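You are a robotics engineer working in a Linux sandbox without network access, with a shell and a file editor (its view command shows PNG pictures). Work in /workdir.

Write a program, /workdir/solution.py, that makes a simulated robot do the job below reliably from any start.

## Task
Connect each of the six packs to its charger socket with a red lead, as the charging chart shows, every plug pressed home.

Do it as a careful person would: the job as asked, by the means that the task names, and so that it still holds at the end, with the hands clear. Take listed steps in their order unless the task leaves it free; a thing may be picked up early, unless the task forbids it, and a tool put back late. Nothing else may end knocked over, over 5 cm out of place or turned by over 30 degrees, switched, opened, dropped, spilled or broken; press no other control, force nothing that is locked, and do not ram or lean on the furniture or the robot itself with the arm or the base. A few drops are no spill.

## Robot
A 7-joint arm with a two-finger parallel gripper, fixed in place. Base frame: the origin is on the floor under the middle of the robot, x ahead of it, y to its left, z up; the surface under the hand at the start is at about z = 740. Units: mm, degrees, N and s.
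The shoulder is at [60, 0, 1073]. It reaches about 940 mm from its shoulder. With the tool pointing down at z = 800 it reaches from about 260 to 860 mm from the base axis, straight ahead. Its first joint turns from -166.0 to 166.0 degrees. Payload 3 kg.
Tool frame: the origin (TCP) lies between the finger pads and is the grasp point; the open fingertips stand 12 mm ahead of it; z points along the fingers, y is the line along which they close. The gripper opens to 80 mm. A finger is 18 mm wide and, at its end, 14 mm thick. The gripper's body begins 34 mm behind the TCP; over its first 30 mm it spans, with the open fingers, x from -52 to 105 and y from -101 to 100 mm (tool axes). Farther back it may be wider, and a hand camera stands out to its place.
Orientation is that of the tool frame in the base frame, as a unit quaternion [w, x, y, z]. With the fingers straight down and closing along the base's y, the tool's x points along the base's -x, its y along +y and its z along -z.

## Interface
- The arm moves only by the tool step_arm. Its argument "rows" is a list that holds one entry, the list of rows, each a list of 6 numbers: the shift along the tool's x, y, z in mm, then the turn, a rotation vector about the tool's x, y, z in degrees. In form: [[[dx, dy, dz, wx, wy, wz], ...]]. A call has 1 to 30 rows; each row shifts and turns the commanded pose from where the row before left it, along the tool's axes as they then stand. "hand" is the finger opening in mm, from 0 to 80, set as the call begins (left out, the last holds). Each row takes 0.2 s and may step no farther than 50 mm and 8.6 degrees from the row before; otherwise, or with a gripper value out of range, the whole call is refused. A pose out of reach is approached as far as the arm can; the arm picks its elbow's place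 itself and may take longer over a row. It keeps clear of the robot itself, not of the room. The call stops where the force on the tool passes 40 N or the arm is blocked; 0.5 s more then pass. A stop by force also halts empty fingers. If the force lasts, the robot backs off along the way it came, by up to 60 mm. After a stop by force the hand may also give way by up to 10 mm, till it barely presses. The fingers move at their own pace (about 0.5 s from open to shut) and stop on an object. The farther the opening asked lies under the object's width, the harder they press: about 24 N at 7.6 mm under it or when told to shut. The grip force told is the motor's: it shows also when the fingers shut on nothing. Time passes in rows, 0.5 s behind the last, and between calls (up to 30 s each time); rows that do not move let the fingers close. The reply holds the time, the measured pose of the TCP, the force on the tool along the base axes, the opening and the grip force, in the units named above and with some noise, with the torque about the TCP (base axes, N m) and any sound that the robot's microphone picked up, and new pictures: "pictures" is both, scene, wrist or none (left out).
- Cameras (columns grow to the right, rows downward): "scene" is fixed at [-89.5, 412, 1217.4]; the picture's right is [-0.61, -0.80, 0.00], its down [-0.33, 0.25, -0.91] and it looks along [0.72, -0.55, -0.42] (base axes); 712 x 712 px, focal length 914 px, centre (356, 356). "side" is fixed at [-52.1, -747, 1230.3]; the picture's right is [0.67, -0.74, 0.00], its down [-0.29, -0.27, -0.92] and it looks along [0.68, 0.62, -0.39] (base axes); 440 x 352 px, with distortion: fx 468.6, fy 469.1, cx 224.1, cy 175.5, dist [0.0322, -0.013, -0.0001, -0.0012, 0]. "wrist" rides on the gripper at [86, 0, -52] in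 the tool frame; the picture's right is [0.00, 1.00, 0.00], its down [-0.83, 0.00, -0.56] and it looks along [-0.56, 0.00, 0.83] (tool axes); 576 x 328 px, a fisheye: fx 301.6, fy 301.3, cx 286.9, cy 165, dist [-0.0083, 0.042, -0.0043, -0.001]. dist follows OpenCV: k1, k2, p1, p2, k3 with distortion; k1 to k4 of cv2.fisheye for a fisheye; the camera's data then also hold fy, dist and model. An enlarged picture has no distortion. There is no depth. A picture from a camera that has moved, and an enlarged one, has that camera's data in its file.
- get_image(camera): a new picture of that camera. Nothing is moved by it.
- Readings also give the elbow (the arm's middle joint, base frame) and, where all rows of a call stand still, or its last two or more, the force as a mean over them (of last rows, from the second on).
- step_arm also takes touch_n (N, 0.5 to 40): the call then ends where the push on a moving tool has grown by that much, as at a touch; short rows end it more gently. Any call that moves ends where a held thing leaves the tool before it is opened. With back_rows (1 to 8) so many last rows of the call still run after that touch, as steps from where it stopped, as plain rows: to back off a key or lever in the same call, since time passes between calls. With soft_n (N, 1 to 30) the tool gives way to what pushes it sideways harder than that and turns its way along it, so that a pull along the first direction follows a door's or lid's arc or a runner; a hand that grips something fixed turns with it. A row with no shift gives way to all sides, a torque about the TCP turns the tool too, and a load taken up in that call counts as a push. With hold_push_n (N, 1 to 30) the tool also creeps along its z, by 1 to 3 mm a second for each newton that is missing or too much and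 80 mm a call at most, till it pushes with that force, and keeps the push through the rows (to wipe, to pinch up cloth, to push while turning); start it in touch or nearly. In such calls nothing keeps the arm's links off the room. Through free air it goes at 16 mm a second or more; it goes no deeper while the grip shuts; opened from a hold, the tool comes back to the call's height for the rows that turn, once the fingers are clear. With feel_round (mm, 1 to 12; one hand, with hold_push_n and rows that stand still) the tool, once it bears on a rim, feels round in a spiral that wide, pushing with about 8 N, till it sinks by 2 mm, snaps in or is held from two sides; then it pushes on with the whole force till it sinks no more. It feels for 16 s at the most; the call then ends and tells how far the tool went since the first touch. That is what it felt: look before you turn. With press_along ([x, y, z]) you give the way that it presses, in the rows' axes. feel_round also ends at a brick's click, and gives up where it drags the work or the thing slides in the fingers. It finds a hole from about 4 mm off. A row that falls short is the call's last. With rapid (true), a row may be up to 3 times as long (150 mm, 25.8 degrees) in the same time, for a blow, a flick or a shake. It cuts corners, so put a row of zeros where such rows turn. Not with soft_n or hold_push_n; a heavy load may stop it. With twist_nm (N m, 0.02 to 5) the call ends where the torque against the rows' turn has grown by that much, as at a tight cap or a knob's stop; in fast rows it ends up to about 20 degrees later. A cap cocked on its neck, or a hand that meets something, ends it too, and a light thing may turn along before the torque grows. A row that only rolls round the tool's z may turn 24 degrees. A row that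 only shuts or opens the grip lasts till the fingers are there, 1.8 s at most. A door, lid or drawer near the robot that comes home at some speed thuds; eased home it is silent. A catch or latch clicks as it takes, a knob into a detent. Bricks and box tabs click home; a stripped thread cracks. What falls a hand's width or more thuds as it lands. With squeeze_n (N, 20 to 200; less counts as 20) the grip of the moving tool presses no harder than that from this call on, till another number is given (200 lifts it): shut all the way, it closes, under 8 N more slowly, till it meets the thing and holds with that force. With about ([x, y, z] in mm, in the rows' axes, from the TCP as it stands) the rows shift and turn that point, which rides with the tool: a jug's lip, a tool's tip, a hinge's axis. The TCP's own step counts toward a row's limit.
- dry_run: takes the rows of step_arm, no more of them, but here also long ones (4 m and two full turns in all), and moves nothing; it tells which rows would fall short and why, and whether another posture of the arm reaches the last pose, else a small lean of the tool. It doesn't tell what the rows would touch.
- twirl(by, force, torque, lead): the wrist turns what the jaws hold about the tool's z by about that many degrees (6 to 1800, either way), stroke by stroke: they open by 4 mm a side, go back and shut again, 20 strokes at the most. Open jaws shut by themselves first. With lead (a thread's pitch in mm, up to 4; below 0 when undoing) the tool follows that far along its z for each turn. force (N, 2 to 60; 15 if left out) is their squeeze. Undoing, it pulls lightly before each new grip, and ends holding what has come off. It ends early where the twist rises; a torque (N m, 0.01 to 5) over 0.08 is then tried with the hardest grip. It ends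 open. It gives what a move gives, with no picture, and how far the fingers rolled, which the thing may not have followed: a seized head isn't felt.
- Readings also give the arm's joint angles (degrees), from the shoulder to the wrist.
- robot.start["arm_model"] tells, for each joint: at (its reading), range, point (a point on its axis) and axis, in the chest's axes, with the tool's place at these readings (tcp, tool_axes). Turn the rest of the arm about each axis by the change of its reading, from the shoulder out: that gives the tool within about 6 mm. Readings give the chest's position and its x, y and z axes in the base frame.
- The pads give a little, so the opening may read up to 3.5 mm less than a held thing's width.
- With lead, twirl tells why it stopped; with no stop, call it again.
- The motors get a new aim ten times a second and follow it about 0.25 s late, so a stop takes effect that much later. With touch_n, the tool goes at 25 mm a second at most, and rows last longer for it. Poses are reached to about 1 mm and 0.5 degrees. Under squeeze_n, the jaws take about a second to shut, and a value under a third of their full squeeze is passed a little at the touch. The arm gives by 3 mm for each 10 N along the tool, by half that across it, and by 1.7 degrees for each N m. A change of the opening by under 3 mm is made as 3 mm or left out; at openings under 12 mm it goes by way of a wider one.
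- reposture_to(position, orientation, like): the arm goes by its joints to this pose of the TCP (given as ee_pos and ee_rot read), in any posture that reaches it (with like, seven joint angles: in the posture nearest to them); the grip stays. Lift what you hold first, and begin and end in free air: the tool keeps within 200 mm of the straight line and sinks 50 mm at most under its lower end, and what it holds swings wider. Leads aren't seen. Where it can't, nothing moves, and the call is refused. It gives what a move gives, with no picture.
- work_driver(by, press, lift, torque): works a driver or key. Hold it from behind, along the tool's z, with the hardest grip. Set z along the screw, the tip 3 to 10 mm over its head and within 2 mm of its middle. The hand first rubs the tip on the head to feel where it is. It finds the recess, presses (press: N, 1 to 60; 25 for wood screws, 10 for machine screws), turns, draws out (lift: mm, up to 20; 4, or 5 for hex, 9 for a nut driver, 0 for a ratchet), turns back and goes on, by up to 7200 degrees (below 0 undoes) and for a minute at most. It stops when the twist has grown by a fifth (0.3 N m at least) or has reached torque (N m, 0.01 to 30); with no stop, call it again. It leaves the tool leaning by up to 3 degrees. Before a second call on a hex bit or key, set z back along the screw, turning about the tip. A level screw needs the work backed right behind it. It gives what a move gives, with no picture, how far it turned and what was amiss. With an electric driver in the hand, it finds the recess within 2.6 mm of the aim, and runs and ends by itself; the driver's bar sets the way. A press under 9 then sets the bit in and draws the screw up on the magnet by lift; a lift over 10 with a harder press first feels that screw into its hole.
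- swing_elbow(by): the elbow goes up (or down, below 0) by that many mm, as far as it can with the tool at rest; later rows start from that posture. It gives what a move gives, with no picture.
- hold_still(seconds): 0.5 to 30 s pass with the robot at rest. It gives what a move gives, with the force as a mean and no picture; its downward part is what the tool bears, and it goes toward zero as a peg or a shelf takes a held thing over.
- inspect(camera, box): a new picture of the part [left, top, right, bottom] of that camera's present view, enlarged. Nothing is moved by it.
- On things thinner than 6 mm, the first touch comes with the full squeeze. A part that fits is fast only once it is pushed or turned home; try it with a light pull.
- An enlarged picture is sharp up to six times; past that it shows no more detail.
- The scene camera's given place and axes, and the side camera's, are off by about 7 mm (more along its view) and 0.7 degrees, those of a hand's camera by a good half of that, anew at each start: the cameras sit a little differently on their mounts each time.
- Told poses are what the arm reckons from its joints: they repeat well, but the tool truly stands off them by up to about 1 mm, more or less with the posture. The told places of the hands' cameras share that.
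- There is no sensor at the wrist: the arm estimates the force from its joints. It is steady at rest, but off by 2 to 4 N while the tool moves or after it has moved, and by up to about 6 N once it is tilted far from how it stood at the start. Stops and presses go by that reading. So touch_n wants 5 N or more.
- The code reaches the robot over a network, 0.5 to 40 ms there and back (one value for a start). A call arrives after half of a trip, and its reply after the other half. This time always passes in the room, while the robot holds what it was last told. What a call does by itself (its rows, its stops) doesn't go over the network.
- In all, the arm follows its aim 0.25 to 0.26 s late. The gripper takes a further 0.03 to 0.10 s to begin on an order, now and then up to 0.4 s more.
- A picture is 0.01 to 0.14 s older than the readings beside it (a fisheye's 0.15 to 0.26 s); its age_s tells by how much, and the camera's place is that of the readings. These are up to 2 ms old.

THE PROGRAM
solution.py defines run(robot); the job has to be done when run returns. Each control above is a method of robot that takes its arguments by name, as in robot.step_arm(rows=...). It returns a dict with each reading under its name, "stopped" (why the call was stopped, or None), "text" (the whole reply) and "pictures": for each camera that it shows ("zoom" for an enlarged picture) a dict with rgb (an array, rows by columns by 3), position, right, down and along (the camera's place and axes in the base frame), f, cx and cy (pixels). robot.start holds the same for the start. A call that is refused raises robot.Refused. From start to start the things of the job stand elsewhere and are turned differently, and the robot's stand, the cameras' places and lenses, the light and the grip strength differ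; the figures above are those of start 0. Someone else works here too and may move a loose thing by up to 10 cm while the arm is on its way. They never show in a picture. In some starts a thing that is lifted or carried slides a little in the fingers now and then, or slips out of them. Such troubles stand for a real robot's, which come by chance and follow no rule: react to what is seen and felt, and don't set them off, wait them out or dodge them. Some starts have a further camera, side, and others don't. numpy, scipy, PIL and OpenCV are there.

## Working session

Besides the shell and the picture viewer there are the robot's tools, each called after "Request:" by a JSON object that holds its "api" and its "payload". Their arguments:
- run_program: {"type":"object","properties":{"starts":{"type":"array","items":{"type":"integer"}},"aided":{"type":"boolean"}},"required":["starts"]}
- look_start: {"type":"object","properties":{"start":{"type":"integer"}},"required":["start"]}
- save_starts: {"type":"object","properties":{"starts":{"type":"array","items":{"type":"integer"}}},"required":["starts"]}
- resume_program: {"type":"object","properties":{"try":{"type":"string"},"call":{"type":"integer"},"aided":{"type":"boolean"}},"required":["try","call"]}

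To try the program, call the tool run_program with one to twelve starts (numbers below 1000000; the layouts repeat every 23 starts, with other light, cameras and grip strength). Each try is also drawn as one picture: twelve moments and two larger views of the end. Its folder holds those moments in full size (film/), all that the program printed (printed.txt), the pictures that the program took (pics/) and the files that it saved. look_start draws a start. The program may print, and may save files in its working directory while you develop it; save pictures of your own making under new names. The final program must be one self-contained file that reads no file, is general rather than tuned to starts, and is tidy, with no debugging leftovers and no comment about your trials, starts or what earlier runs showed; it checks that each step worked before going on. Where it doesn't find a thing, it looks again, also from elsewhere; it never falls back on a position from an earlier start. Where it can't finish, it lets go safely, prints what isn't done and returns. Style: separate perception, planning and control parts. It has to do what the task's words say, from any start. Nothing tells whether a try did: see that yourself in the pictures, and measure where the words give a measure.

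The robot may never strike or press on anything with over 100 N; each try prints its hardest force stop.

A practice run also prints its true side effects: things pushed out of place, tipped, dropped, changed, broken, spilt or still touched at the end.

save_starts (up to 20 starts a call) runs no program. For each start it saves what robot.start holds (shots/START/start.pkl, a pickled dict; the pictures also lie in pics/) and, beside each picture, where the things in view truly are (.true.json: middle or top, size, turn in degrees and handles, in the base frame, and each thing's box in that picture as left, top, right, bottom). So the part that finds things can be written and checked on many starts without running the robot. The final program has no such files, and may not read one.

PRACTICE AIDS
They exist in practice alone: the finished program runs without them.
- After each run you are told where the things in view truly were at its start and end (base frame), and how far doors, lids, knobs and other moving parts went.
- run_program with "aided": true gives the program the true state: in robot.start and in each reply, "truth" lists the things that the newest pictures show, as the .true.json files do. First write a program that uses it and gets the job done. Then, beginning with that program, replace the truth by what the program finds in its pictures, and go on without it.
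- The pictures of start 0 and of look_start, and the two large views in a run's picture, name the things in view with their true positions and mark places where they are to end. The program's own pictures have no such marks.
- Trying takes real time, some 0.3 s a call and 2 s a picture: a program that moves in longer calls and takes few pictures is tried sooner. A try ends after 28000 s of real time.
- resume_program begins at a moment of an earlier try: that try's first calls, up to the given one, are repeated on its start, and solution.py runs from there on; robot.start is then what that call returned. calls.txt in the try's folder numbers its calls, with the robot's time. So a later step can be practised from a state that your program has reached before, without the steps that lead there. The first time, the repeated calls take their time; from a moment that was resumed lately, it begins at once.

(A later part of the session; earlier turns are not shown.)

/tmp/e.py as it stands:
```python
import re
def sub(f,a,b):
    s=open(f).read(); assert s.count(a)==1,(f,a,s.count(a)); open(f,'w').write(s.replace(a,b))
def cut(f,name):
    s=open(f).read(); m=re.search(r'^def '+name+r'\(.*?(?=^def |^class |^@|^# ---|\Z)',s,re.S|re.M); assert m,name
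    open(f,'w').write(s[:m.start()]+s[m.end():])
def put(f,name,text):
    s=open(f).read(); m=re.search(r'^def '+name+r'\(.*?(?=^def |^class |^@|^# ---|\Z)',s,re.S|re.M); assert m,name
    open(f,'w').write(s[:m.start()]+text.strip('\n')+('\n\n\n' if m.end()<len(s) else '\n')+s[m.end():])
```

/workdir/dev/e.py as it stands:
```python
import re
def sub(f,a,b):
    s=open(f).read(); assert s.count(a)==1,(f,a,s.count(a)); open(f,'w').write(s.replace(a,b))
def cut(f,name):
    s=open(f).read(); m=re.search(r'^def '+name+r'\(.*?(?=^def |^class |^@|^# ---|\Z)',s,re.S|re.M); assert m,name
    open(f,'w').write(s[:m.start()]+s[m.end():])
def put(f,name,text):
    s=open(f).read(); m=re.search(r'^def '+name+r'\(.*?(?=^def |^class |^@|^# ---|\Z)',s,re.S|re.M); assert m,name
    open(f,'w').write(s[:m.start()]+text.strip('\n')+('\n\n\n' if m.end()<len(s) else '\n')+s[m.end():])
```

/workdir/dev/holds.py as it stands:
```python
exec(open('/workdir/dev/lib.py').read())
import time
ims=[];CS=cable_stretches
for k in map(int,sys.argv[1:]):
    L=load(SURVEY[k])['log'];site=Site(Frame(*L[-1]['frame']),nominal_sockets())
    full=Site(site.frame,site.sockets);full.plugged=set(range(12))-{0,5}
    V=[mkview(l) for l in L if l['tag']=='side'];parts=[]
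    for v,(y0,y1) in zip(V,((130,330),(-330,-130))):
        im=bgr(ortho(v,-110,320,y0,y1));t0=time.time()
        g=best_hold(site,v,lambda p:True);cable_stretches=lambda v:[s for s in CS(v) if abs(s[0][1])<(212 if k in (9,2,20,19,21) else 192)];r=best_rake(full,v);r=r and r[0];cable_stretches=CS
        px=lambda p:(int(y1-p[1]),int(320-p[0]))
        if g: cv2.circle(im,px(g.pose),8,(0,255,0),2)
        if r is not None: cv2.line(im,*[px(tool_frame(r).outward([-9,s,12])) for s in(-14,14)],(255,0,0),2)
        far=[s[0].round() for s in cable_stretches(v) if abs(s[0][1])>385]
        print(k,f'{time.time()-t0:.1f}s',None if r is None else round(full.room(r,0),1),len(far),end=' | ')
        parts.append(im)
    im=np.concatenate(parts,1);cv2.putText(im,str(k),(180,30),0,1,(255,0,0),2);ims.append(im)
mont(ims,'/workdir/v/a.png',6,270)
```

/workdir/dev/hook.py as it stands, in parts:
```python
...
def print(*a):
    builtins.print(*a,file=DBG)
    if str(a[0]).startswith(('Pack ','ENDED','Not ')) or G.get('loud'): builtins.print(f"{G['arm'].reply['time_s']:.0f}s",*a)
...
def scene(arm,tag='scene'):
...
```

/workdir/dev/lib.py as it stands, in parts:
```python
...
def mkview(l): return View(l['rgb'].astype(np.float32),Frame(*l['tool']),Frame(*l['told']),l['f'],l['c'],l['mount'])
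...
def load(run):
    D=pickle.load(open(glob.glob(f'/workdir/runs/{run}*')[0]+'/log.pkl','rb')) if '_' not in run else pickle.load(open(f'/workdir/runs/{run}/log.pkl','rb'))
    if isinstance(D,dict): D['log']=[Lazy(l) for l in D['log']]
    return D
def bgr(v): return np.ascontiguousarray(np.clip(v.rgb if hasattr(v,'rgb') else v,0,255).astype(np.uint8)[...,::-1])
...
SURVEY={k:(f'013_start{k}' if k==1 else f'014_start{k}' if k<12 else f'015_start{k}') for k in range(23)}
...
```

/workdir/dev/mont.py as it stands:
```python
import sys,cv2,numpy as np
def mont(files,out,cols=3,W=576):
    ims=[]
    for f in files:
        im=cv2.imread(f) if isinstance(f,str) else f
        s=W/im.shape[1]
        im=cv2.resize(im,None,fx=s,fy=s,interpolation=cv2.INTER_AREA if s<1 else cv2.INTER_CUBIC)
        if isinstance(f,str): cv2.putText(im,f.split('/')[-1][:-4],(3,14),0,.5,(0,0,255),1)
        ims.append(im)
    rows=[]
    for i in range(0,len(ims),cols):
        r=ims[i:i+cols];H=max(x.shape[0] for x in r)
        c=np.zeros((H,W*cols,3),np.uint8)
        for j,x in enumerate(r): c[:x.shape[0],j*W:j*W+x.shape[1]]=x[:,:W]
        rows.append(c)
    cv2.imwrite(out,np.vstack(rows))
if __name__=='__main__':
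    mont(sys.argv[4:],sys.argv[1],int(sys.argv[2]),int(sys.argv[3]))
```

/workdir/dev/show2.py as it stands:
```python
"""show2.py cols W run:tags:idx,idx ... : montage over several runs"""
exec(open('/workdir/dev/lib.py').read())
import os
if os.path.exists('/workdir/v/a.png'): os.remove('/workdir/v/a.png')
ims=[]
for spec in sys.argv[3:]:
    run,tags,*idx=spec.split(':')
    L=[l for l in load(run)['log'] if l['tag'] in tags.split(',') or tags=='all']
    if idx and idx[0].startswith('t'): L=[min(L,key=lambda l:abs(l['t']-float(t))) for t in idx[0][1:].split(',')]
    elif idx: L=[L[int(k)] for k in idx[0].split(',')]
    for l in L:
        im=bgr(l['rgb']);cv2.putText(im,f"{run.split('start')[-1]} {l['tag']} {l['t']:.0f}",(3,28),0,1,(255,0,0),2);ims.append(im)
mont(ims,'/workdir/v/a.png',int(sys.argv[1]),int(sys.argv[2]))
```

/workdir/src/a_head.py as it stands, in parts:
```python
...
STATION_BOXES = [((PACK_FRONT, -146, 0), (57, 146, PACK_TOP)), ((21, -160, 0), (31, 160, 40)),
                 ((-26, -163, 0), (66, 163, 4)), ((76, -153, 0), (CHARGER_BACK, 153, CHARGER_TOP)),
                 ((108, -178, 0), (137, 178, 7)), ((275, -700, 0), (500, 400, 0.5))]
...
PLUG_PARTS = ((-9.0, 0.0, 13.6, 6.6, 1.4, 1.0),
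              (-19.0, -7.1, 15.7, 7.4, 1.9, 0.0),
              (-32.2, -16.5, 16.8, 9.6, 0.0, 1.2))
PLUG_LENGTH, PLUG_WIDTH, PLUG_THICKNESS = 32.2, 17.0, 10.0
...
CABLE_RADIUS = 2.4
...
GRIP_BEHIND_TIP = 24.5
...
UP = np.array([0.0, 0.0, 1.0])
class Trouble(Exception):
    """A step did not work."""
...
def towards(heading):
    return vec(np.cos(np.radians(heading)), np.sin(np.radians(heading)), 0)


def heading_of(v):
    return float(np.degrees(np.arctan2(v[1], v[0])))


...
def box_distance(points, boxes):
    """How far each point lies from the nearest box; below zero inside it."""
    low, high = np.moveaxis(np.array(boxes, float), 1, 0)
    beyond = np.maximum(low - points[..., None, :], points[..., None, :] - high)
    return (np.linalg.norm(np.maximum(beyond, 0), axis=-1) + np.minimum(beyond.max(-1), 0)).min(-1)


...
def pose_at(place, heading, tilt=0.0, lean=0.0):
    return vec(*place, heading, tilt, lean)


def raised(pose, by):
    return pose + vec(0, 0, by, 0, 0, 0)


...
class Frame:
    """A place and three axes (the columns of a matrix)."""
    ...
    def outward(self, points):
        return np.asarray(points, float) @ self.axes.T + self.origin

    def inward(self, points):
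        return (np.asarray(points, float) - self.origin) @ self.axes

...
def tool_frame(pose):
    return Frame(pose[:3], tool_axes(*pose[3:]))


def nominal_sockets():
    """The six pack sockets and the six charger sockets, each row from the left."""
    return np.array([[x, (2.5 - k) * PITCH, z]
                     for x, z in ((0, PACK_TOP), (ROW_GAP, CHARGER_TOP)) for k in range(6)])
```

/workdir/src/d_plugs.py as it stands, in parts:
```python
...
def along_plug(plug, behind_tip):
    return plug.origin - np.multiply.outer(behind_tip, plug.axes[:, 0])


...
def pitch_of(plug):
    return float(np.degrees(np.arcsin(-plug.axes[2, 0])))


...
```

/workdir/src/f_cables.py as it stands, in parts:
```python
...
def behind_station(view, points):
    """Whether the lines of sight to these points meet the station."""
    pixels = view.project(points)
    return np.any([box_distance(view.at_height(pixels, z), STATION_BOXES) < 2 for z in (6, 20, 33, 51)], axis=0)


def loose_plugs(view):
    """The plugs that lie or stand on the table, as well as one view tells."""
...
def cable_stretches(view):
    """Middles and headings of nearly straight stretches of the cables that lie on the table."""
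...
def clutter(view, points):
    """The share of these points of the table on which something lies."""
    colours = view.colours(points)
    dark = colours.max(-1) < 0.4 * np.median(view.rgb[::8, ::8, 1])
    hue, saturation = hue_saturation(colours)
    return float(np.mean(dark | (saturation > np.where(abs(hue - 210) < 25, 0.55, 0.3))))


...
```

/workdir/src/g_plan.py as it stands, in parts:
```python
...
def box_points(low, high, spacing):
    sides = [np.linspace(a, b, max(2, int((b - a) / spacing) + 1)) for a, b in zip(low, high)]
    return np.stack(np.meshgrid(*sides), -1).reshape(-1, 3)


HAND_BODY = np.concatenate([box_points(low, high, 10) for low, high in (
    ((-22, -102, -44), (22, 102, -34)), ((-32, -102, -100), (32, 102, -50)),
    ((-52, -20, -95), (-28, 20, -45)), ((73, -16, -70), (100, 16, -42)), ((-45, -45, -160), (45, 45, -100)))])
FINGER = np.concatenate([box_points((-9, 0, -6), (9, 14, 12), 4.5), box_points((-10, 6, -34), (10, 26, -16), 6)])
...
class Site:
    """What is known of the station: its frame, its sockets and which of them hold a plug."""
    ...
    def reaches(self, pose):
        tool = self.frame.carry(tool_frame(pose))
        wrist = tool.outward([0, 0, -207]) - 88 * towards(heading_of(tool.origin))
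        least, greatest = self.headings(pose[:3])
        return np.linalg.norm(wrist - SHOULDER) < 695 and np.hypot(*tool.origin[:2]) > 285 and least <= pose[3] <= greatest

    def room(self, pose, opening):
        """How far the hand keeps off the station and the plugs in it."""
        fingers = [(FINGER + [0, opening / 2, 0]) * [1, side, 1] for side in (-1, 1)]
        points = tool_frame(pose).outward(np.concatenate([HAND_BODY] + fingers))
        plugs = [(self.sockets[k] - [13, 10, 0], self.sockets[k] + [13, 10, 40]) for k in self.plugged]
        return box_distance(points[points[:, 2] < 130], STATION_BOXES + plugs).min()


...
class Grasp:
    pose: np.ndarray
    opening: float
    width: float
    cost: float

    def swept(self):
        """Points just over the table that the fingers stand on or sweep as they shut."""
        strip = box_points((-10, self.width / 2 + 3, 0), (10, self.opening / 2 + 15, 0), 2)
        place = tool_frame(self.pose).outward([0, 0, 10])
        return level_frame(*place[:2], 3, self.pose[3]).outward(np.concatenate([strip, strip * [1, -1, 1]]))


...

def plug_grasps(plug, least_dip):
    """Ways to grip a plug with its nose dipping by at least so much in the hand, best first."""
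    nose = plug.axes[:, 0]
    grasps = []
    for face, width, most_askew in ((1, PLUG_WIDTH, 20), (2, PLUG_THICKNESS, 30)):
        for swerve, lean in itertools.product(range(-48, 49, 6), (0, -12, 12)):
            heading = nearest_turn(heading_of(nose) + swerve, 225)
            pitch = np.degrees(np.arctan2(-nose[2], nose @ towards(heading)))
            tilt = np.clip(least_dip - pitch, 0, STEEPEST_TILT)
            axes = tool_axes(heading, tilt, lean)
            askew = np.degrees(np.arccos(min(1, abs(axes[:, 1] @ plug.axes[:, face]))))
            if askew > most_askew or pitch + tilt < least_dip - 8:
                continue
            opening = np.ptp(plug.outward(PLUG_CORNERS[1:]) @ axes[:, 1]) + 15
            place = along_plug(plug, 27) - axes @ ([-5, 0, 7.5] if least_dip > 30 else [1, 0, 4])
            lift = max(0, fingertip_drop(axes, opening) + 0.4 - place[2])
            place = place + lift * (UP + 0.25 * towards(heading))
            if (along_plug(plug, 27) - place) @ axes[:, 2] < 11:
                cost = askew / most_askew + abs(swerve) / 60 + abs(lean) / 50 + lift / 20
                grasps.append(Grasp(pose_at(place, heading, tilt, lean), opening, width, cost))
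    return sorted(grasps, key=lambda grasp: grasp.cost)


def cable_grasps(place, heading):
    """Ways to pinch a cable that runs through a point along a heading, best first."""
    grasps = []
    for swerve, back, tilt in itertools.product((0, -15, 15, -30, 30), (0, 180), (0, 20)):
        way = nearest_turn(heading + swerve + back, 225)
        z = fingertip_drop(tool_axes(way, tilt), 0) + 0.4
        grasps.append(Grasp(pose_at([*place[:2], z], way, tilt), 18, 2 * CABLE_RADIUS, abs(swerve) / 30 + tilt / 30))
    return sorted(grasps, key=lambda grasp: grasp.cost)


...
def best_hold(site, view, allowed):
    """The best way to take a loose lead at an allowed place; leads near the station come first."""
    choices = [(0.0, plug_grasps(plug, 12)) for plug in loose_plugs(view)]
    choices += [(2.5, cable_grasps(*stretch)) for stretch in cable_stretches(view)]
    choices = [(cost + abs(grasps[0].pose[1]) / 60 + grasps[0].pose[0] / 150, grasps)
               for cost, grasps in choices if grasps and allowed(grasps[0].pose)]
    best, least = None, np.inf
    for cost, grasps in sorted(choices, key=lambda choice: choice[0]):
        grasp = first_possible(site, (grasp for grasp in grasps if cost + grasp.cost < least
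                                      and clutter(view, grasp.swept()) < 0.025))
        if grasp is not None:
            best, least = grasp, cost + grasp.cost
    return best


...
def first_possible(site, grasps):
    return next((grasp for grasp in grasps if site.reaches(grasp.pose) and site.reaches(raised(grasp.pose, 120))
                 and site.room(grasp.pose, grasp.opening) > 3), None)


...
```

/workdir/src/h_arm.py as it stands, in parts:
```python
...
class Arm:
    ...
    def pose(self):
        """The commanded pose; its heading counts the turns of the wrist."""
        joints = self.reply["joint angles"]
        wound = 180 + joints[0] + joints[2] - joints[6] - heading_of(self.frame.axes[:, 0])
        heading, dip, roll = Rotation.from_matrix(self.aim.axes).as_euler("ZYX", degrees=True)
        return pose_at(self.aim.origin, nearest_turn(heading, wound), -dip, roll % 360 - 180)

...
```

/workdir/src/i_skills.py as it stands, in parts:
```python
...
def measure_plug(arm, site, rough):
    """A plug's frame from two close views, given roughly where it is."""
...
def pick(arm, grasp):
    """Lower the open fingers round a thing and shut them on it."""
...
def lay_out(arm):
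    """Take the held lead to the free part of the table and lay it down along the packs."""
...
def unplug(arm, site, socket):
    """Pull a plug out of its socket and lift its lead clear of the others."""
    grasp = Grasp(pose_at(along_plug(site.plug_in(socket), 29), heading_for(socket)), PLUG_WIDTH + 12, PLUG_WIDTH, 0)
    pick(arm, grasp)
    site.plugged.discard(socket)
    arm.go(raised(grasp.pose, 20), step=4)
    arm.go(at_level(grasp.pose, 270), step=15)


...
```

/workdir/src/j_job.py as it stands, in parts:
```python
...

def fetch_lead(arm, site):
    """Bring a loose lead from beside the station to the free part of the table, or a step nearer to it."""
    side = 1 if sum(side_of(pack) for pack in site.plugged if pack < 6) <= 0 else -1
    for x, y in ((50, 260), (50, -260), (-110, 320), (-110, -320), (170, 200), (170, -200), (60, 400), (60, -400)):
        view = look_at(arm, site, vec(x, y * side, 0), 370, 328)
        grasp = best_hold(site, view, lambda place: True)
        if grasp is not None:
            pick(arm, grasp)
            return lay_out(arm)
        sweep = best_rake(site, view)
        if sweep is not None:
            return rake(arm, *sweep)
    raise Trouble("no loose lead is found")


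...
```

```bash
cd /workdir; python3 - <<'EOF'
exec(open('/workdir/dev/e.py').read())
sub('src/g_plan.py','def plug_grasps(plug, least_dip):','def plug_grasps(plug, least_dip, gap=7.5, behind_tip=27.0):')
sub('src/g_plan.py','''    nose = plug.axes[:, 0]
    grasps = []''','''    nose, spot = plug.axes[:, 0], along_plug(plug, behind_tip)
    grasps = []''')
sub('src/g_plan.py','@ axes[:, 1]) + 15\n            place = along_plug(plug, 27) -','@ axes[:, 1]) + 2 * gap\n            place = spot -')
sub('src/g_plan.py','if (along_plug(plug, 27) - place) @ axes[:, 2] < 11:','if (spot - place) @ axes[:, 2] < 12.5:')
sub('src/g_plan.py','self.sockets[k] + [13, 10, 40]','self.sockets[k] + [13, 10, 33]')
sub('src/g_plan.py','site.room(grasp.pose, grasp.opening) > 3)','site.room(grasp.pose, grasp.opening) > 1.5)')
sub('src/g_plan.py','''    choices = [(0.0, plug_grasps(plug, 12)) for plug in loose_plugs(view)]
    choices += [(2.5, cable_grasps(*stretch)) for stretch in cable_stretches(view)]
    choices = [(cost + abs(grasps[0].pose[1]) / 60 + grasps[0].pose[0] / 150, grasps)''','''    ways = ((0.0, 12, 7.5, 27), (0.5, 0, 2.2, 27), (0.8, 0, 2.2, 17), (0.8, 0, 2.2, 34))
    choices = [(cost, plug_grasps(plug, *way)) for plug in loose_plugs(view) for cost, *way in ways]
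    choices += [(4.0, cable_grasps(*stretch)) for stretch in cable_stretches(view)]
    choices = [(cost + abs(grasps[0].pose[1]) / 20 + grasps[0].pose[0] / 100, grasps)''')
sub('src/f_cables.py','''    return float(np.mean(dark | (saturation > np.where(abs(hue - 210) < 25, 0.55, 0.3))))''','''    coloured = saturation > np.where(abs(hue - 210) < 25, 0.55, 0.3)
    return float(np.mean((dark | coloured) & ~behind_station(view, points)))''')
sub('src/f_cables.py','for z in (6, 20, 33, 51)]','for z in (4, 12, 20, 33, 51)]')
EOF
cat > /tmp/t.py <<'EOF'
exec(open('/workdir/dev/lib.py').read())
for k in range(23):
    L=load(SURVEY[k])['log'];site=Site(Frame(*L[-1]['frame']),nominal_sockets())
    full=Site(site.frame,site.sockets);full.plugged=set(range(12))-{0,5}
    T=json.load(open(glob.glob(f'/workdir/shots/{k}/pics/*scene.true.json')[0])); T=T if isinstance(T,list) else T['things']
    T=[site.frame.inward(t['centre']) for t in T if 'plug' in t['name']]
    for v in [mkview(l) for l in L if l['tag']=='side']:
        for p in loose_plugs(v):
            c=along_plug(p,19)
            if abs(c[1])>202 or first_possible(full,plug_grasps(p,12)) or c[0]>100: continue
            e=min(T,key=lambda t:np.linalg.norm(t-c))-c
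            out=[]
            for s in (site,full):
                gs=[first_possible(s,plug_grasps(p,0,2.2,b)) for b in (27,17,34)]
                out.append(''.join('-' if g is None else 'c' if clutter(v,g.swept())>0.025 else 'X' for g in gs))
            g=next((g for g in gs if g),None)
            print(k,c.round(),f'h{heading_of(p.axes[:,0]):.0f} p{pitch_of(p):.0f}',e[:2].round(1) if np.linalg.norm(e)<9 else '',*out,'' if g is None else f'{g.pose[2:].round(0)} o{g.opening:.0f}')
EOF
python3 /tmp/t.py
```

```text
0 [ 36. 195.   5.] h166 p-0 [ 0.8 -0.3] XXX XXX [ 12. 178.   0.   0.] o24
0 [  75. -192.    5.] h-174 p-0 [ 0.3 -0.5] XXX --- 
1 [ 12. 182.   5.] h-173 p-0 [0.  1.4] -c- -c- [ 17. 181.   0.  12.] o23
2 [  -7. -188.    5.] h-166 p-0 [1.8 0.8] XXX XXX [ 17. 194.   0. -12.] o21
3 [ 12. 183.   5.] h149 p-0 [-0.  -1.1] XX- XX- [ 17. 149.   0.  12.] o21
4 [-28. 178.   5.] h176 p-0 [1.6 0.2] XXX XXX [ 17. 176.   0.  12.] o21
4 [   7. -176.    5.] h157 p-0 [3.3 1.3] --- --- 
5 [ -18. -181.    5.] h-178 p-0 [ 0.5 -1.2] XXX XXX [ 17. 182.   0. -12.] o21
7 [ 20. 198.   5.] h171 p-0 [0.5 0.5] XXX XXX [ 17. 171.   0.  12.] o21
8 [-18. 172.   5.] h176 p-0 [1.6 0.6] --- --- 
8 [  45. -168.    5.] h-171 p-0 [-0.2 -0.4] --- --- 
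9 [ 36. 190.   5.] h165 p-0 [1.  0.3] --X --X [ 17. 171.   0.  12.] o23
9 [ 36. 191.   5.] h168 p-0 [ 1.  -0.9] --c --c [ 17. 168.   0.  12.] o21
9 [  49. -171.    5.] h-174 p-0 [2.  1.4] --- --- 
10 [  3. 167.   5.] h177 p-0 [0.7 0.3] --- --- 
10 [  36. -190.    5.] h176 p-0 [0.8 0.3] X-c X-c [ 12. 176.   0.   0.] o20
11 [ 20. 178.   5.] h162 p-0 [-0.6 -1. ] -X- -X- [ 17. 156.   0.  12.] o23
12 [ -2. 185.   5.] h-176 p-0 [1.2 0.1] XX- XX- [ 17. 184.   0.  12.] o21
12 [ -3. 185.   5.] h-174 p-0 [ 2.8 -0.2] cc- cc- [ 17. 186.   0.  12.] o21
14 [-34. 184.   5.] h179 p-0 [0.8 1.2] XXX XXX [ 17. 179.   0.  12.] o21
14 [-35. 181.   9.] h168 p15 [1.7 3.7] -c- -c- [ 17. 168.   0. -12.] o21
14 [  -5. -174.    5.] h-165 p-0 [1.9 1.6] --- --- 
15 [-26. 175.   5.] h177 p-0 [ 0.3 -1.2] XXX XXX [ 17. 177.   0.  12.] o21
16 [ -4. 175.   5.] h164 p-0 [0.3 1.2] -X- -X- [ 17. 164.   0.  12.] o21
16 [  65. -191.    5.] h-178 p-0 [-0.2  0.4] ccc --- 
17 [  6. 186.   5.] h167 p-0 [ 0.6 -0.2] XX- XX- [ 17. 167.   0.  12.] o21
18 [ -7. 181.   5.] h-179 p-0 [0.2 1.9] XXX XXX [ 17. 181.   0.  12.] o21
19 [ 12. 183.   5.] h169 p-0 [ 0.3 -0.4] -c- -c- [ 17. 169.   0.  12.] o21
19 [ -20. -180.    5.] h-175 p-0 [ 2.4 -0. ] XXX XXX [ 17. 185.   0. -12.] o21
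20 [ 84. 191.   5.] h-164 p-0 [0.6 0. ] XXX --- 
20 [  10. -186.    5.] h-166 p-0 [0.6 0. ] XX- XX- [ 17. 200.   0. -12.] o23
21 [  7. 174.   5.] h172 p-0 [0.5 0.4] -X- -X- [ 17. 172.   0.  12.] o21
22 [-16. 179.   5.] h-179 p-0 [ 0.7 -0.9] XXX XXX [ 17. 181.   0.  12.] o21
22 [-16. 179.   5.] h-176 p-0 [ 1.3 -1.3] ccc ccc [ 17. 184.   0.  12.] o21
```

```bash
cd /workdir; python3 - <<'EOF'
exec(open('/workdir/dev/e.py').read())
sub('src/g_plan.py','least_dip, gap=7.5,','least_dip, gap=6.3,')
sub('src/g_plan.py','@ axes[:, 1]) + 2 * gap','@ axes[:, 1]) + 2 * (gap + PLUG_PARTS[2][5])')
sub('src/g_plan.py','''            place = place + lift * (UP + 0.25 * towards(heading))
''','''            place = place + lift * (UP + 0.25 * towards(heading) - axes[2, 1] * axes[:, 1] * [1, 1, 0])
''')
sub('src/g_plan.py','((0.0, 12, 7.5, 27), (0.5, 0, 2.2, 27), (0.8, 0, 2.2, 17), (0.8, 0, 2.2, 34))','((0.0, 12, 6.3, 27), (0.5, 0, 1.7, 27), (0.8, 0, 1.7, 17), (0.8, 0, 1.7, 34))')
EOF
cat > /tmp/t2.py <<'EOF'
exec(open('/workdir/dev/lib.py').read())
for k,i in ((9,1),(14,1),(8,0),(10,0),(4,1)):
    L=load(SURVEY[k])['log'];site=Site(Frame(*L[-1]['frame']),nominal_sockets())
    v=[mkview(l) for l in L if l['tag']=='side'][i]
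    for p in loose_plugs(v):
        c=along_plug(p,19)
        if abs(c[1])>180 or c[0]>100: continue
        for b in (27,17,34):
            gs=plug_grasps(p,0,1.7,b)
            g=max(gs,key=lambda g:site.room(g.pose,g.opening))
            P=np.concatenate([HAND_BODY]+[(FINGER+[0,g.opening/2,0])*[1,s,1] for s in(-1,1)]);W=tool_frame(g.pose).outward(P)
            d=box_distance(W,STATION_BOXES);j=d.argmin()
            print(k,b,g.pose.round(),f'{g.opening:.1f} room {d[j]:.1f}',P[j].round(),W[j].round(),site.reaches(g.pose))
EOF
python3 /tmp/t2.py; python3 - <<'EOF'
exec(open('/workdir/dev/lib.py').read())
L=load('039_start20')['log']
l=[l for l in L if l['tag']=='measure_site'];
ims=[]
for j in (1,3,4,5):
    v=mkview(l[j]);ims.append(bgr(v))
mont(ims,'/workdir/v/a.png',2,620)
EOF
```

```text
9 27 [  57. -170.   12.  168.    0.    0.] 27.5 room -4.6 [-22.  31. -34.] [  85. -144.   46.] True
9 17 [  47. -171.   12.  186.    0.    0.] 21.5 room -4.6 [ -3.  30. -16.] [  47. -141.   28.] True
9 34 [  64. -169.   12.  174.    0.    0.] 25.5 room -4.6 [-22.  31. -34.] [  89. -141.   46.] True
14 27 [   3. -172.   12.  183.    0.    0.] 25.5 room -4.6 [-10.  32. -16.] [  12. -139.   28.] True
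14 17 [  -7. -174.   12.  213.    0.    0.] 27.5 room -1.0 [-10.  33. -16.] [ -16. -141.   28.] True
14 34 [  10. -170.   12.  183.    0.    0.] 25.5 room -4.6 [-10.  32. -16.] [  18. -137.   28.] True
8 27 [-10. 172.  12. 158.   0.   0.] 27.5 room -3.6 [-10. -33. -16.] [-13. 137.  28.] True
8 17 [-20. 173.  12. 164.   0.   0.] 25.5 room -0.4 [ -9. -13.  12.] [-15. 158.   0.] True
8 34 [ -3. 171.  12. 182.   0.   0.] 23.3 room -4.6 [-10. -31. -16.] [  8. 141.  28.] True
10 27 [ 11. 167.  12. 177.   0.   0.] 21.5 room -4.7 [ -9. -25.  -6.] [ 19. 141.  18.] True
10 17 [  1. 167.  12. 177.   0.   0.] 21.5 room -4.6 [-10. -30. -16.] [ 10. 136.  28.] True
10 34 [ 18. 166.  12. 177.   0.   0.] 21.5 room -5.1 [ -9. -25.  -6.] [ 26. 141.  18.] True
4 27 [  15. -179.   12.  163.    0.    0.] 23.3 room -4.6 [ 10.  38. -16.] [  16. -140.   28.] True
4 17 [   5. -175.   12.  151.    0.    0.] 23.3 room -4.6 [  3.  38. -16.] [  21. -141.   28.] True
4 34 [  21. -182.   12.  163.    0.    0.] 23.3 room -4.1 [  3.  31. -22.] [  27. -151.   34.] True
```

View /workdir/v/a.png

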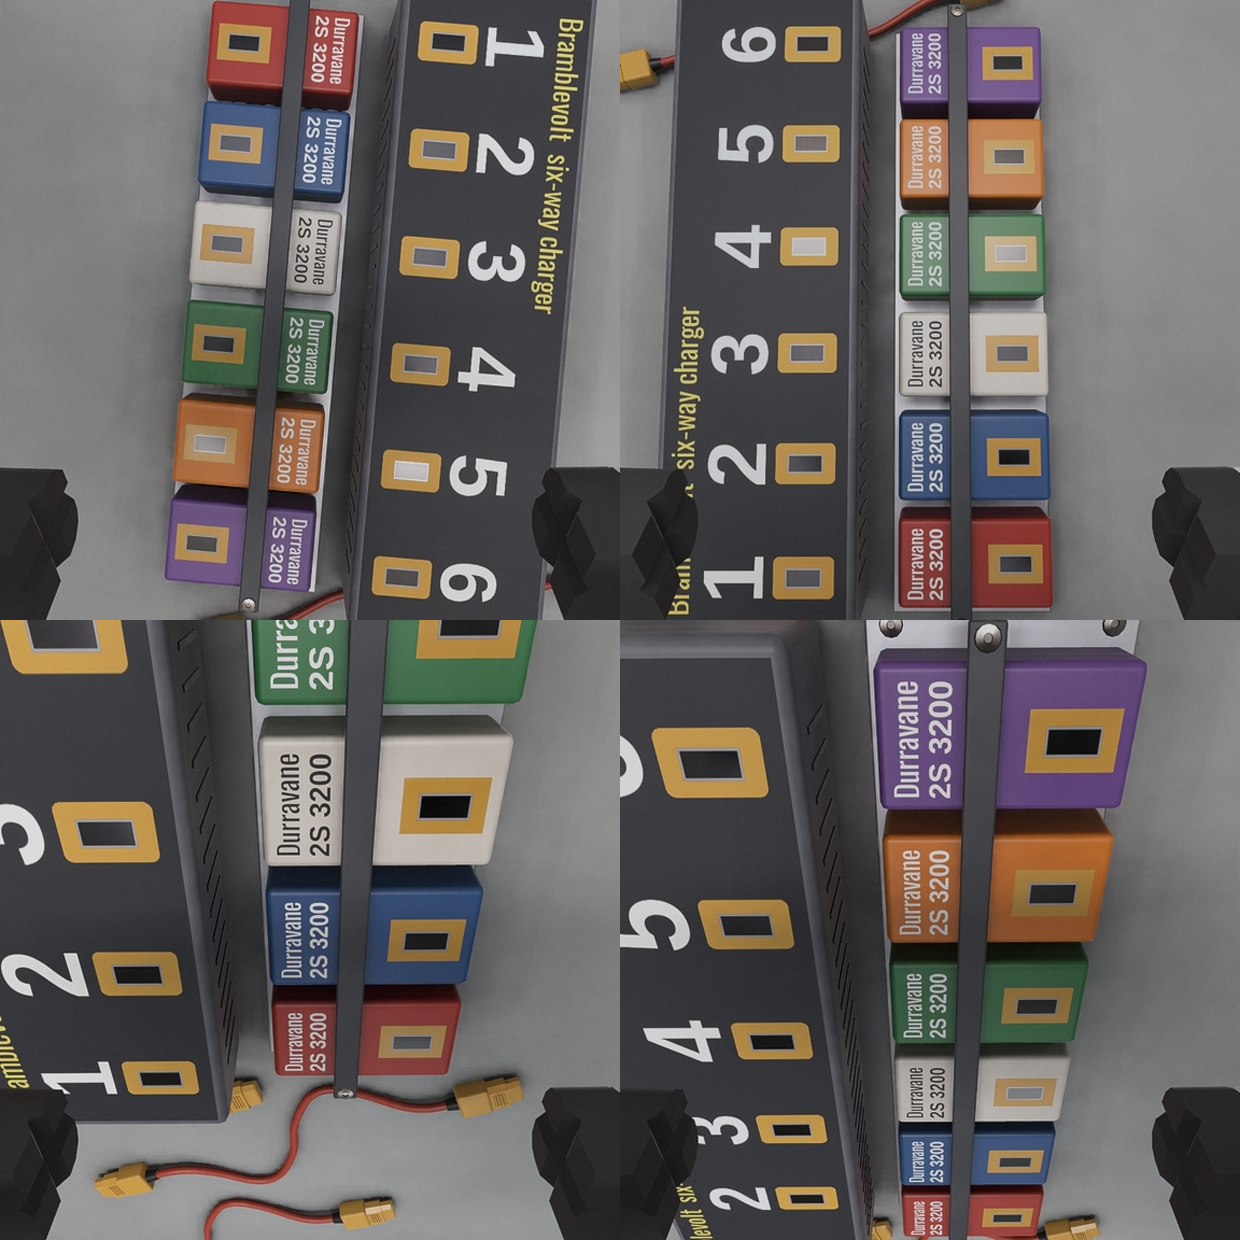

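```bash
cd /workdir; sed -i 's/if (spot - place) @ axes\[:, 2\] < 12.5:/if (spot - place) @ axes[:, 2] < 11 + abs(lean) \/ 4:/' src/g_plan.py; python3 /tmp/t2.py; sed -i 's/0,2.2,b/0,1.7,b/' /tmp/t.py; python3 /tmp/t.py | awk '{print $1,$2,$3,$4,$5,$6}' > /dev/null; python3 /tmp/t.py | grep -v ' [-Xc]*X[-Xc]* \['
```

```text
9 27 [  56. -173.   17.  186.    0.  -12.] 22.3 room -0.4 [ 0. 25. 12.] [  53. -146.   11.] True
9 17 [  46. -174.   17.  186.    0.  -12.] 22.3 room -0.3 [-9. 25. 12.] [  52. -146.   11.] True
9 34 [  63. -172.   18.  192.    0.  -12.] 24.4 room -0.6 [ 4. 26. 12.] [  53. -145.   11.] True
14 27 [   2. -174.   17.  195.    0.  -12.] 22.3 room -0.1 [-9. 25. 12.] [   4. -146.   11.] True
14 17 [  -7. -177.   17.  195.    0.  -12.] 22.3 room 2.5 [-9. 25. 12.] [  -5. -148.   11.] True
14 34 [   9. -173.   17.  195.    0.  -12.] 22.3 room -1.8 [-9. 25. 12.] [  11. -144.   11.] True
8 27 [-11. 174.  17. 176.   0.  12.] 22.3 room 0.8 [ -9. -25.  12.] [ -4. 147.  11.] True
8 17 [-21. 175.  18. 164.   0.  12.] 26.2 room 2.7 [ -9. -27.   3.] [-20. 147.  20.] True
8 34 [ -4. 174.  17. 176.   0.  12.] 22.3 room 0.2 [ -9. -25.  12.] [  3. 146.  11.] True
10 27 [ 10. 169.  17. 177.   0.  12.] 22.3 room -4.4 [ -9. -25.  12.] [ 18. 142.  11.] True
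10 17 [  0. 170.  17. 177.   0.  12.] 22.3 room -3.8 [ -9. -25.  12.] [  8. 142.  11.] True
10 34 [ 17. 169.  17. 177.   0.  12.] 22.3 room -4.8 [ -9. -25.  12.] [ 25. 141.  11.] True
4 27 [  12. -181.   17.  157.    0.  -12.] 22.3 room -2.2 [-4. 25. 12.] [  27. -158.   11.] True
4 17 [   4. -178.   18.  169.    0.  -12.] 26.6 room 1.2 [ 9. 27. 12.] [   0. -147.   12.] True
4 34 [  19. -184.   18.  163.    0.  -12.] 24.4 room -2.9 [ 0. 26. 12.] [  27. -157.   11.] True
0 [  75. -192.    5.] h-174 p-0 [ 0.3 -0.5] XXX --- 
1 [ 12. 182.   5.] h-173 p-0 [0.  1.4] -c- -c- [ 18. 181.   0.  12.] o24
4 [   7. -176.    5.] h157 p-0 [3.3 1.3] --- --- 
8 [  45. -168.    5.] h-171 p-0 [-0.2 -0.4] --- --- 
9 [ 36. 191.   5.] h168 p-0 [ 1.  -0.9] ccc ccc [ 17. 168.   0.  12.] o22
9 [  49. -171.    5.] h-174 p-0 [2.  1.4] --- --- 
10 [  3. 167.   5.] h177 p-0 [0.7 0.3] --- --- 
12 [ -3. 185.   5.] h-174 p-0 [ 2.8 -0.2] ccc ccc [ 17. 186.   0.  12.] o22
14 [-35. 181.   9.] h168 p15 [1.7 3.7] -c- -c- [ 17. 168.   0. -12.] o23
16 [  65. -191.    5.] h-178 p-0 [-0.2  0.4] ccc -c- [ 18. 194.   0. -12.] o27
19 [ 12. 183.   5.] h169 p-0 [ 0.3 -0.4] -c- -c- [ 17. 169.   0.  12.] o22
20 [ 84. 191.   5.] h-164 p-0 [0.6 0. ] XXX --- 
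22 [-16. 179.   5.] h-176 p-0 [ 1.3 -1.3] ccc ccc [ 17. 184.   0.  12.] o22
```

```bash
cd /workdir; cat > /tmp/t2.py <<'EOF'
exec(open('/workdir/dev/lib.py').read())
for k,i,ymax in ((9,1,215),(8,1,205),(10,0,200)):
    L=load(SURVEY[k])['log'];site=Site(Frame(*L[-1]['frame']),nominal_sockets())
    full=Site(site.frame,site.sockets);full.plugged=set(range(12))-{0,5}
    v=[mkview(l) for l in L if l['tag']=='side'][i]
    for place,along in cable_stretches(v):
        if abs(place[1])>ymax or place[0]<90: continue
        gs=[g for g in cable_grasps(place,along) if site.reaches(g.pose)]
        if not gs: print(k,place.round(),'unreach');continue
        g=max(gs,key=lambda g:site.room(g.pose,g.opening))
        print(k,place[:2].round(),round(along),g.pose[3:5].round(),f'{site.room(g.pose,g.opening):.1f} {full.room(g.pose,g.opening):.1f} clutter {clutter(v,g.swept()):.2f}',site.reaches(raised(g.pose,120)))
EOF
python3 /tmp/t2.py
```

```text
9 [ 136. -187.] 138 [288.   0.] 3.5 3.5 clutter 0.04 True
9 [ 145. -195.] -45 [285.   0.] 6.4 6.4 clutter 0.05 True
9 [ 153. -202.] 143 [293.   0.] 6.4 6.4 clutter 0.05 True
9 [ 162. -208.] 159 [324.  20.] -2.0 -2.0 clutter 0.02 True
9 [ 171. -210.] 172 [322.  20.] -0.4 -0.4 clutter 0.08 True
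9 [ 178. -210.] -176 [334.  20.] -0.2 -0.2 clutter 0.10 True
9 [ 188. -208.] -158 [352.  20.] -2.4 -2.4 clutter 0.11 True
9 [ 200. -201.    2.] unreach
9 [ 204. -191.    2.] unreach
9 [ 208. -180.] 79 [289.  20.] -0.2 -0.2 clutter 0.06 True
9 [ 210. -169.    2.] unreach
9 [ 216. -160.    2.] unreach
9 [ 225. -153.] -157 [353.  20.] -3.6 -3.6 clutter 0.06 True
8 [  94. -159.] -168 [222.   0.] -12.6 -12.6 clutter 0.08 True
8 [ 102. -202.] 51 [81. 20.] 13.0 -0.2 clutter 0.05 True
8 [ 108. -194.] 54 [264.   0.] 6.4 5.2 clutter 0.04 True
8 [ 114. -186.] -135 [255.   0.] 0.1 -1.8 clutter 0.09 True
8 [ 120. -183.] -162 [48. 20.] -3.5 -3.5 clutter 0.10 True
8 [ 172. -198.] 162 [132.  20.] 25.6 9.7 clutter 0.14 True
8 [ 181. -200.] -176 [334.   0.] 8.7 8.7 clutter 0.18 True
8 [ 189. -198.] -151 [179.   0.] 2.6 2.6 clutter 0.05 True
8 [ 198. -188.] 58 [88. 20.] 23.8 23.8 clutter 0.03 True
8 [ 203. -180.] 75 [105.  20.] 23.7 23.7 clutter 0.05 True
8 [ 205. -170.] 76 [106.  20.] 18.6 18.6 clutter 0.05 True
8 [ 208. -161.] 69 [99. 20.] 6.0 6.0 clutter 0.11 True
8 [ 215. -151.] -136 [194.   0.] 3.2 3.2 clutter 0.05 True
8 [ 229. -197.] -147 [183.   0.] 28.2 28.2 clutter 0.04 True
10 [ 93. 191.] 158 [308.  20.] 5.5 5.1 clutter 0.20 True
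10 [105. 178.] 60 [90.  0.] -2.1 -8.5 clutter 0.27 True
10 [115. 194.] 53 [83.  0.] 4.6 4.6 clutter 0.50 True
10 [160. 189.] 113 [83.  0.] 5.0 5.0 clutter 0.17 True
10 [163. 181.] 117 [282.  20.] 3.2 3.2 clutter 0.04 True
10 [170. 172.] 134 [284.  20.] -0.5 -0.5 clutter 0.11 True
10 [179. 165.] 158 [368.   0.] -4.6 -4.6 clutter 0.05 True
```

```bash
cd /workdir; python3 - <<'EOF'
exec(open('/workdir/dev/e.py').read())
sub('src/g_plan.py','strip = box_points((-10, self.width / 2 + 3, 0),','strip = box_points((-10, max(self.width / 2 + 3, self.opening / 2 - 3), 0),')
sub('src/g_plan.py','''        grasps.append(Grasp(pose_at([*place[:2], z], way, tilt), 18, 2 * CABLE_RADIUS, abs(swerve) / 30 + tilt / 30))''',
'''        grasps.append(Grasp(pose_at([*place[:2], z], way, tilt), 17 + 0.28 * abs(swerve), 2 * CABLE_RADIUS,
                            (abs(swerve) + tilt) / 30))''')
sub('src/g_plan.py','''    cost: float

''','''    cost: float = 0.0
    plug: Frame = None

''')
sub('src/g_plan.py','opening, width, cost))','opening, width, cost, plug))')
sub('src/i_skills.py','PLUG_WIDTH + 12, PLUG_WIDTH, 0)','PLUG_WIDTH + 12, PLUG_WIDTH)')
sub('src/j_job.py','def fetch_lead(','''def move_lead(arm, site, grasp):
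    """Lay out a loose lead.  Where the fingers can open only a little, first measure its plug closely."""
    if grasp.plug is not None and grasp.opening < grasp.width + 12:
        shift = along_plug(measure_plug(arm, site, grasp.plug), GRIP_BEHIND_TIP) - along_plug(grasp.plug, GRIP_BEHIND_TIP)
        if np.linalg.norm(shift) > 7:
            raise Trouble("a plug is not where it was seen")
        grasp.pose[:2] += shift[:2]
    pick(arm, grasp)
    lay_out(arm)


def fetch_lead(''')
sub('src/j_job.py','''            pick(arm, grasp)
            return lay_out(arm)
''','''            return move_lead(arm, site, grasp)
''')
sub('src/j_job.py','''            pick(arm, grasp)
            lay_out(arm)
    raise''','''            move_lead(arm, site, grasp)
    raise''')
EOF
cat > dev/log.sh <<'EOF'
#!/bin/bash
# log.sh run [from_s [to_s]] : compact dbg log
grep -v -e pressed -e CAL /workdir/runs/$1/dbg.txt | awk -v a=${2:-0} -v b=${3:-99999} '{if ($1 ~ /^[0-9]+s$/) t=$1+0} t>=a && t<=b' | sed -e 's/  */ /g' -e 's/ err\[[^]]*\]//' | cut -c1-150 | awk '/held/{printf "%s", " d" $(NF-1); next} /peck/{printf "%s", " peck(" $2 "," $3 ")"; next} {printf "\n%s", $0}'; echo
EOF
chmod +x dev/log.sh; dev/build.sh dev/none.py; python3 dev/holds.py 0 1 2 3 4 5 8 9 10 11 12 14 16 18 19 20 21 22 >/dev/null
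```

```text
(no output)
```

Request:
{"api": "run_program", "payload": {"starts": [9,14,3,16], "aided": true}}

```text
start 9: the program ran to its end; ended at 1438 s after 801 calls; force stops 3, the hardest at 54 N; side effects: none; picture: runs/041_start9/film.png
truly, at the start (base frame, mm): charging lead middle [748.0, 78.0, 743.0]; yellow plug middle [855.0, 43.0, 745.0], turned -105.0 degrees; yellow plug middle [656.0, 97.0, 745.0], turned -104.0 degrees; charging lead middle [646.0, 146.0, 743.0]; yellow plug middle [745.0, 176.0, 745.0], turned -74.0 degrees; yellow plug middle [548.0, 115.0, 745.0], turned -72.0 degrees; charging lead middle [812.0, 195.0, 743.0]; yellow plug middle [905.0, 153.0, 745.0], turned -115.0 degrees; yellow plug middle [717.0, 235.0, 745.0], turned -112.0 degrees; charging lead middle [780.0, -274.0, 744.0]; yellow plug middle [873.0, -239.0, 745.0], turned -83.0 degrees; yellow plug middle [669.0, -263.0, 745.0], turned -83.0 degrees; charging lead middle [748.0, -341.0, 743.0]; yellow plug middle [851.0, -341.0, 745.0], turned -90.0 degrees; yellow plug middle [645.0, -342.0, 745.0], turned -90.0 degrees; charging lead middle [745.0, -395.0, 743.0]
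truly, at the end (base frame, mm): charging lead middle [658.0, 5.0, 831.0]; yellow plug middle [717.0, 33.0, 803.0], turned 0.0 degrees; yellow plug middle [619.0, -18.0, 784.0], turned 0.0 degrees; charging lead middle [683.0, -109.0, 830.0]; yellow plug middle [717.0, -168.0, 802.0], turned -179.0 degrees; yellow plug middle [619.0, -68.0, 784.0], turned 1.0 degrees; charging lead middle [812.0, 195.0, 743.0]; yellow plug middle [905.0, 153.0, 745.0], turned -115.0 degrees; yellow plug middle [717.0, 235.0, 745.0], turned -112.0 degrees; charging lead middle [514.0, -52.0, 752.0]; yellow plug middle [463.0, 3.0, 748.0], turned -41.0 degrees; yellow plug middle [547.0, -119.0, 748.0], turned -29.0 degrees; charging lead middle [681.0, -78.0, 835.0]; yellow plug middle [619.0, -118.0, 784.0], turned -1.0 degrees; yellow plug middle [716.0, -18.0, 802.0], turned -180.0 degrees; charging lead middle [745.0, -395.0, 743.0]
976s Not yet: the fingers came down on something.
997s Not yet: the fingers came down on something.
1013s Not yet: the arm was stopped on its way (stopped in row 6: the force on the tool passed its limit at 54 N (the readings are from after the stop); the commanded pose is now the measured one).
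1228s Not yet: no lead could be laid out.
1436s Not yet: no lead could be laid out.
END  p2:0.2/1 p3:0.2/1 p4:0.2/1 c1:1.2/6 c2:0.2/0 c5:0.2/0

start 14: the program ran to its end; ended at 1397 s after 821 calls; force stops 1, the hardest at 40 N; side effects: none; picture: runs/041_start14/film.png
truly, at the start (base frame, mm): charging lead middle [639.0, -8.0, 745.0]; yellow plug middle [742.0, -10.0, 745.0], turned -90.0 degrees; yellow plug middle [536.0, -9.0, 745.0], turned -90.0 degrees; charging lead middle [613.0, 50.0, 743.0]; yellow plug middle [718.0, 61.0, 745.0], turned -82.0 degrees; yellow plug middle [509.0, 38.0, 745.0], turned -81.0 degrees; charging lead middle [644.0, 137.0, 743.0]; yellow plug middle [747.0, 160.0, 745.0], turned -75.0 degrees; yellow plug middle [541.0, 115.0, 745.0], turned -76.0 degrees; charging lead middle [680.0, -357.0, 746.0]; yellow plug middle [565.0, -366.0, 745.0], turned -75.0 degrees; charging lead middle [687.0, -390.0, 743.0]; yellow plug middle [784.0, -356.0, 745.0], turned -71.0 degrees; yellow plug middle [590.0, -424.0, 745.0], turned -71.0 degrees; charging lead middle [708.0, -482.0, 743.0]; yellow plug middle [804.0, -447.0, 745.0], turned -70.0 degrees
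truly, at the end (base frame, mm): charging lead middle [631.0, -212.0, 827.0]; yellow plug middle [666.0, -268.0, 802.0], turned -179.0 degrees; yellow plug middle [569.0, -168.0, 784.0], turned 1.0 degrees; charging lead middle [615.0, -96.0, 832.0]; yellow plug middle [667.0, -68.0, 802.0], turned -1.0 degrees; yellow plug middle [569.0, -118.0, 784.0], turned -1.0 degrees; charging lead middle [630.0, -108.0, 835.0]; yellow plug middle [666.0, -168.0, 802.0], turned 180.0 degrees; yellow plug middle [569.0, -68.0, 784.0], turned 0.0 degrees; charging lead middle [431.0, -118.0, 754.0]; yellow plug middle [442.0, -81.0, 750.0], turned -126.0 degrees; yellow plug middle [419.0, -228.0, 747.0], turned 10.0 degrees; charging lead middle [634.0, -176.0, 827.0]; yellow plug middle [569.0, -218.0, 784.0], turned -1.0 degrees; yellow plug middle [667.0, -119.0, 802.0], turned 179.0 degrees; charging lead middle [627.0, -285.0, 829.0]
492s Not yet: the arm fell short.
932s Not yet: no loose lead is found.
1058s Not yet: the fingers came down on something.
1096s Not yet: the arm fell short.
1375s Not yet: no lead could be laid out.
END  p1:0.3/1 p2:0.3/1 p3:0.3/1 p4:0.3/1 c1:0.4/3 c2:0.4/3 c3:0.4/0 c5:0.4/1

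start 3: the program ran to its end; ended at 362 s after 216 calls; force stops 0; side effects: none; picture: runs/041_start3/film.png
truly, at the start (base frame, mm): charging lead middle [692.0, 113.0, 743.0]; yellow plug middle [581.0, 140.0, 745.0], turned -120.0 degrees; charging lead middle [669.0, 202.0, 743.0]; yellow plug middle [772.0, 202.0, 745.0], turned -90.0 degrees; yellow plug middle [566.0, 202.0, 745.0], turned -90.0 degrees; charging lead middle [713.0, 289.0, 743.0]; yellow plug middle [815.0, 301.0, 745.0], turned -84.0 degrees; yellow plug middle [610.0, 278.0, 745.0], turned -84.0 degrees; charging lead middle [598.0, -237.0, 746.0]; yellow plug middle [696.0, -254.0, 745.0], turned -105.0 degrees; yellow plug middle [496.0, -201.0, 745.0], turned -105.0 degrees; charging lead middle [658.0, -258.0, 743.0]; yellow plug middle [761.0, -268.0, 745.0], turned -96.0 degrees; yellow plug middle [556.0, -248.0, 745.0], turned -96.0 degrees; charging lead middle [689.0, -319.0, 743.0]; yellow plug middle [792.0, -321.0, 745.0], turned -91.0 degrees
truly, at the end (base frame, mm): charging lead middle [461.0, 25.0, 744.0]; yellow plug middle [413.0, 115.0, 745.0], turned -165.0 degrees; yellow plug middle [447.0, -88.0, 745.0], turned -172.0 degrees; charging lead middle [669.0, 202.0, 743.0]; yellow plug middle [772.0, 202.0, 745.0], turned -90.0 degrees; yellow plug middle [566.0, 202.0, 745.0], turned -90.0 degrees; charging lead middle [713.0, 289.0, 743.0]; yellow plug middle [815.0, 301.0, 745.0], turned -84.0 degrees; yellow plug middle [610.0, 278.0, 745.0], turned -84.0 degrees; charging lead middle [629.0, -30.0, 837.0]; yellow plug middle [569.0, -68.0, 784.0], turned -1.0 degrees; yellow plug middle [666.0, 32.0, 802.0], turned -180.0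 degrees; charging lead middle [657.0, -258.0, 743.0]; yellow plug middle [761.0, -268.0, 745.0], turned -96.0 degrees; yellow plug middle [554.0, -248.0, 745.0], turned -96.0 degrees; charging lead middle [689.0, -319.0, 743.0]
283s Not yet: the arm fell short.
295s Not yet: the arm fell short.
319s Not yet: the arm fell short.
331s Not yet: the arm fell short.
355s Not yet: the arm fell short.
END  p4:-0.6/0 c2:-0.6/0

start 16: the program ran to its end; ended at 419 s after 193 calls; force stops 0; side effects: none; picture: runs/041_start16/film.png
truly, at the start (base frame, mm): charging lead middle [326.0, 638.0, 746.0]; yellow plug middle [417.0, 664.0, 745.0], turned -62.0 degrees; yellow plug middle [236.0, 565.0, 745.0], turned -61.0 degrees; charging lead middle [259.0, 674.0, 743.0]; yellow plug middle [334.0, 745.0, 745.0], turned -46.0 degrees; yellow plug middle [184.0, 603.0, 745.0], turned -46.0 degrees; charging lead middle [178.0, 682.0, 743.0]; yellow plug middle [249.0, 756.0, 745.0], turned -44.0 degrees; yellow plug middle [107.0, 607.0, 745.0], turned -44.0 degrees; charging lead middle [605.0, 429.0, 753.0]; yellow plug middle [684.0, 504.0, 745.0], turned -43.0 degrees; yellow plug middle [543.0, 353.0, 745.0], turned -43.0 degrees; charging lead middle [600.0, 360.0, 743.0]; yellow plug middle [658.0, 443.0, 745.0], turned -37.0 degrees; yellow plug middle [534.0, 278.0, 745.0], turned -37.0 degrees; charging lead middle [643.0, 306.0, 743.0]
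truly, at the end (base frame, mm): charging lead middle [363.0, 281.0, 768.0]; yellow plug middle [372.0, 217.0, 756.0], turned -75.0 degrees; yellow plug middle [279.0, 310.0, 753.0], turned -118.0 degrees; charging lead middle [259.0, 674.0, 743.0]; yellow plug middle [334.0, 745.0, 745.0], turned -46.0 degrees; yellow plug middle [184.0, 603.0, 745.0], turned -46.0 degrees; charging lead middle [178.0, 682.0, 743.0]; yellow plug middle [249.0, 756.0, 745.0], turned -44.0 degrees; yellow plug middle [107.0, 607.0, 745.0], turned -44.0 degrees; charging lead middle [605.0, 429.0, 753.0]; yellow plug middle [684.0, 504.0, 745.0], turned -43.0 degrees; yellow plug middle [543.0, 353.0, 745.0], turned -43.0 degrees; charging lead middle [600.0, 360.0, 743.0]; yellow plug middle [658.0, 443.0, 745.0], turned -37.0 degrees; yellow plug middle [534.0, 278.0, 745.0], turned -37.0 degrees; charging lead middle [643.0, 306.0, 743.0]
176s Not yet: the fingers did not shut on what they were meant to.
198s Not yet: the fingers did not shut on what they were meant to.
219s Not yet: the fingers did not shut on what they were meant to.
240s Not yet: the fingers did not shut on what they were meant to.
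408s Not yet: the arm fell short.
END
```

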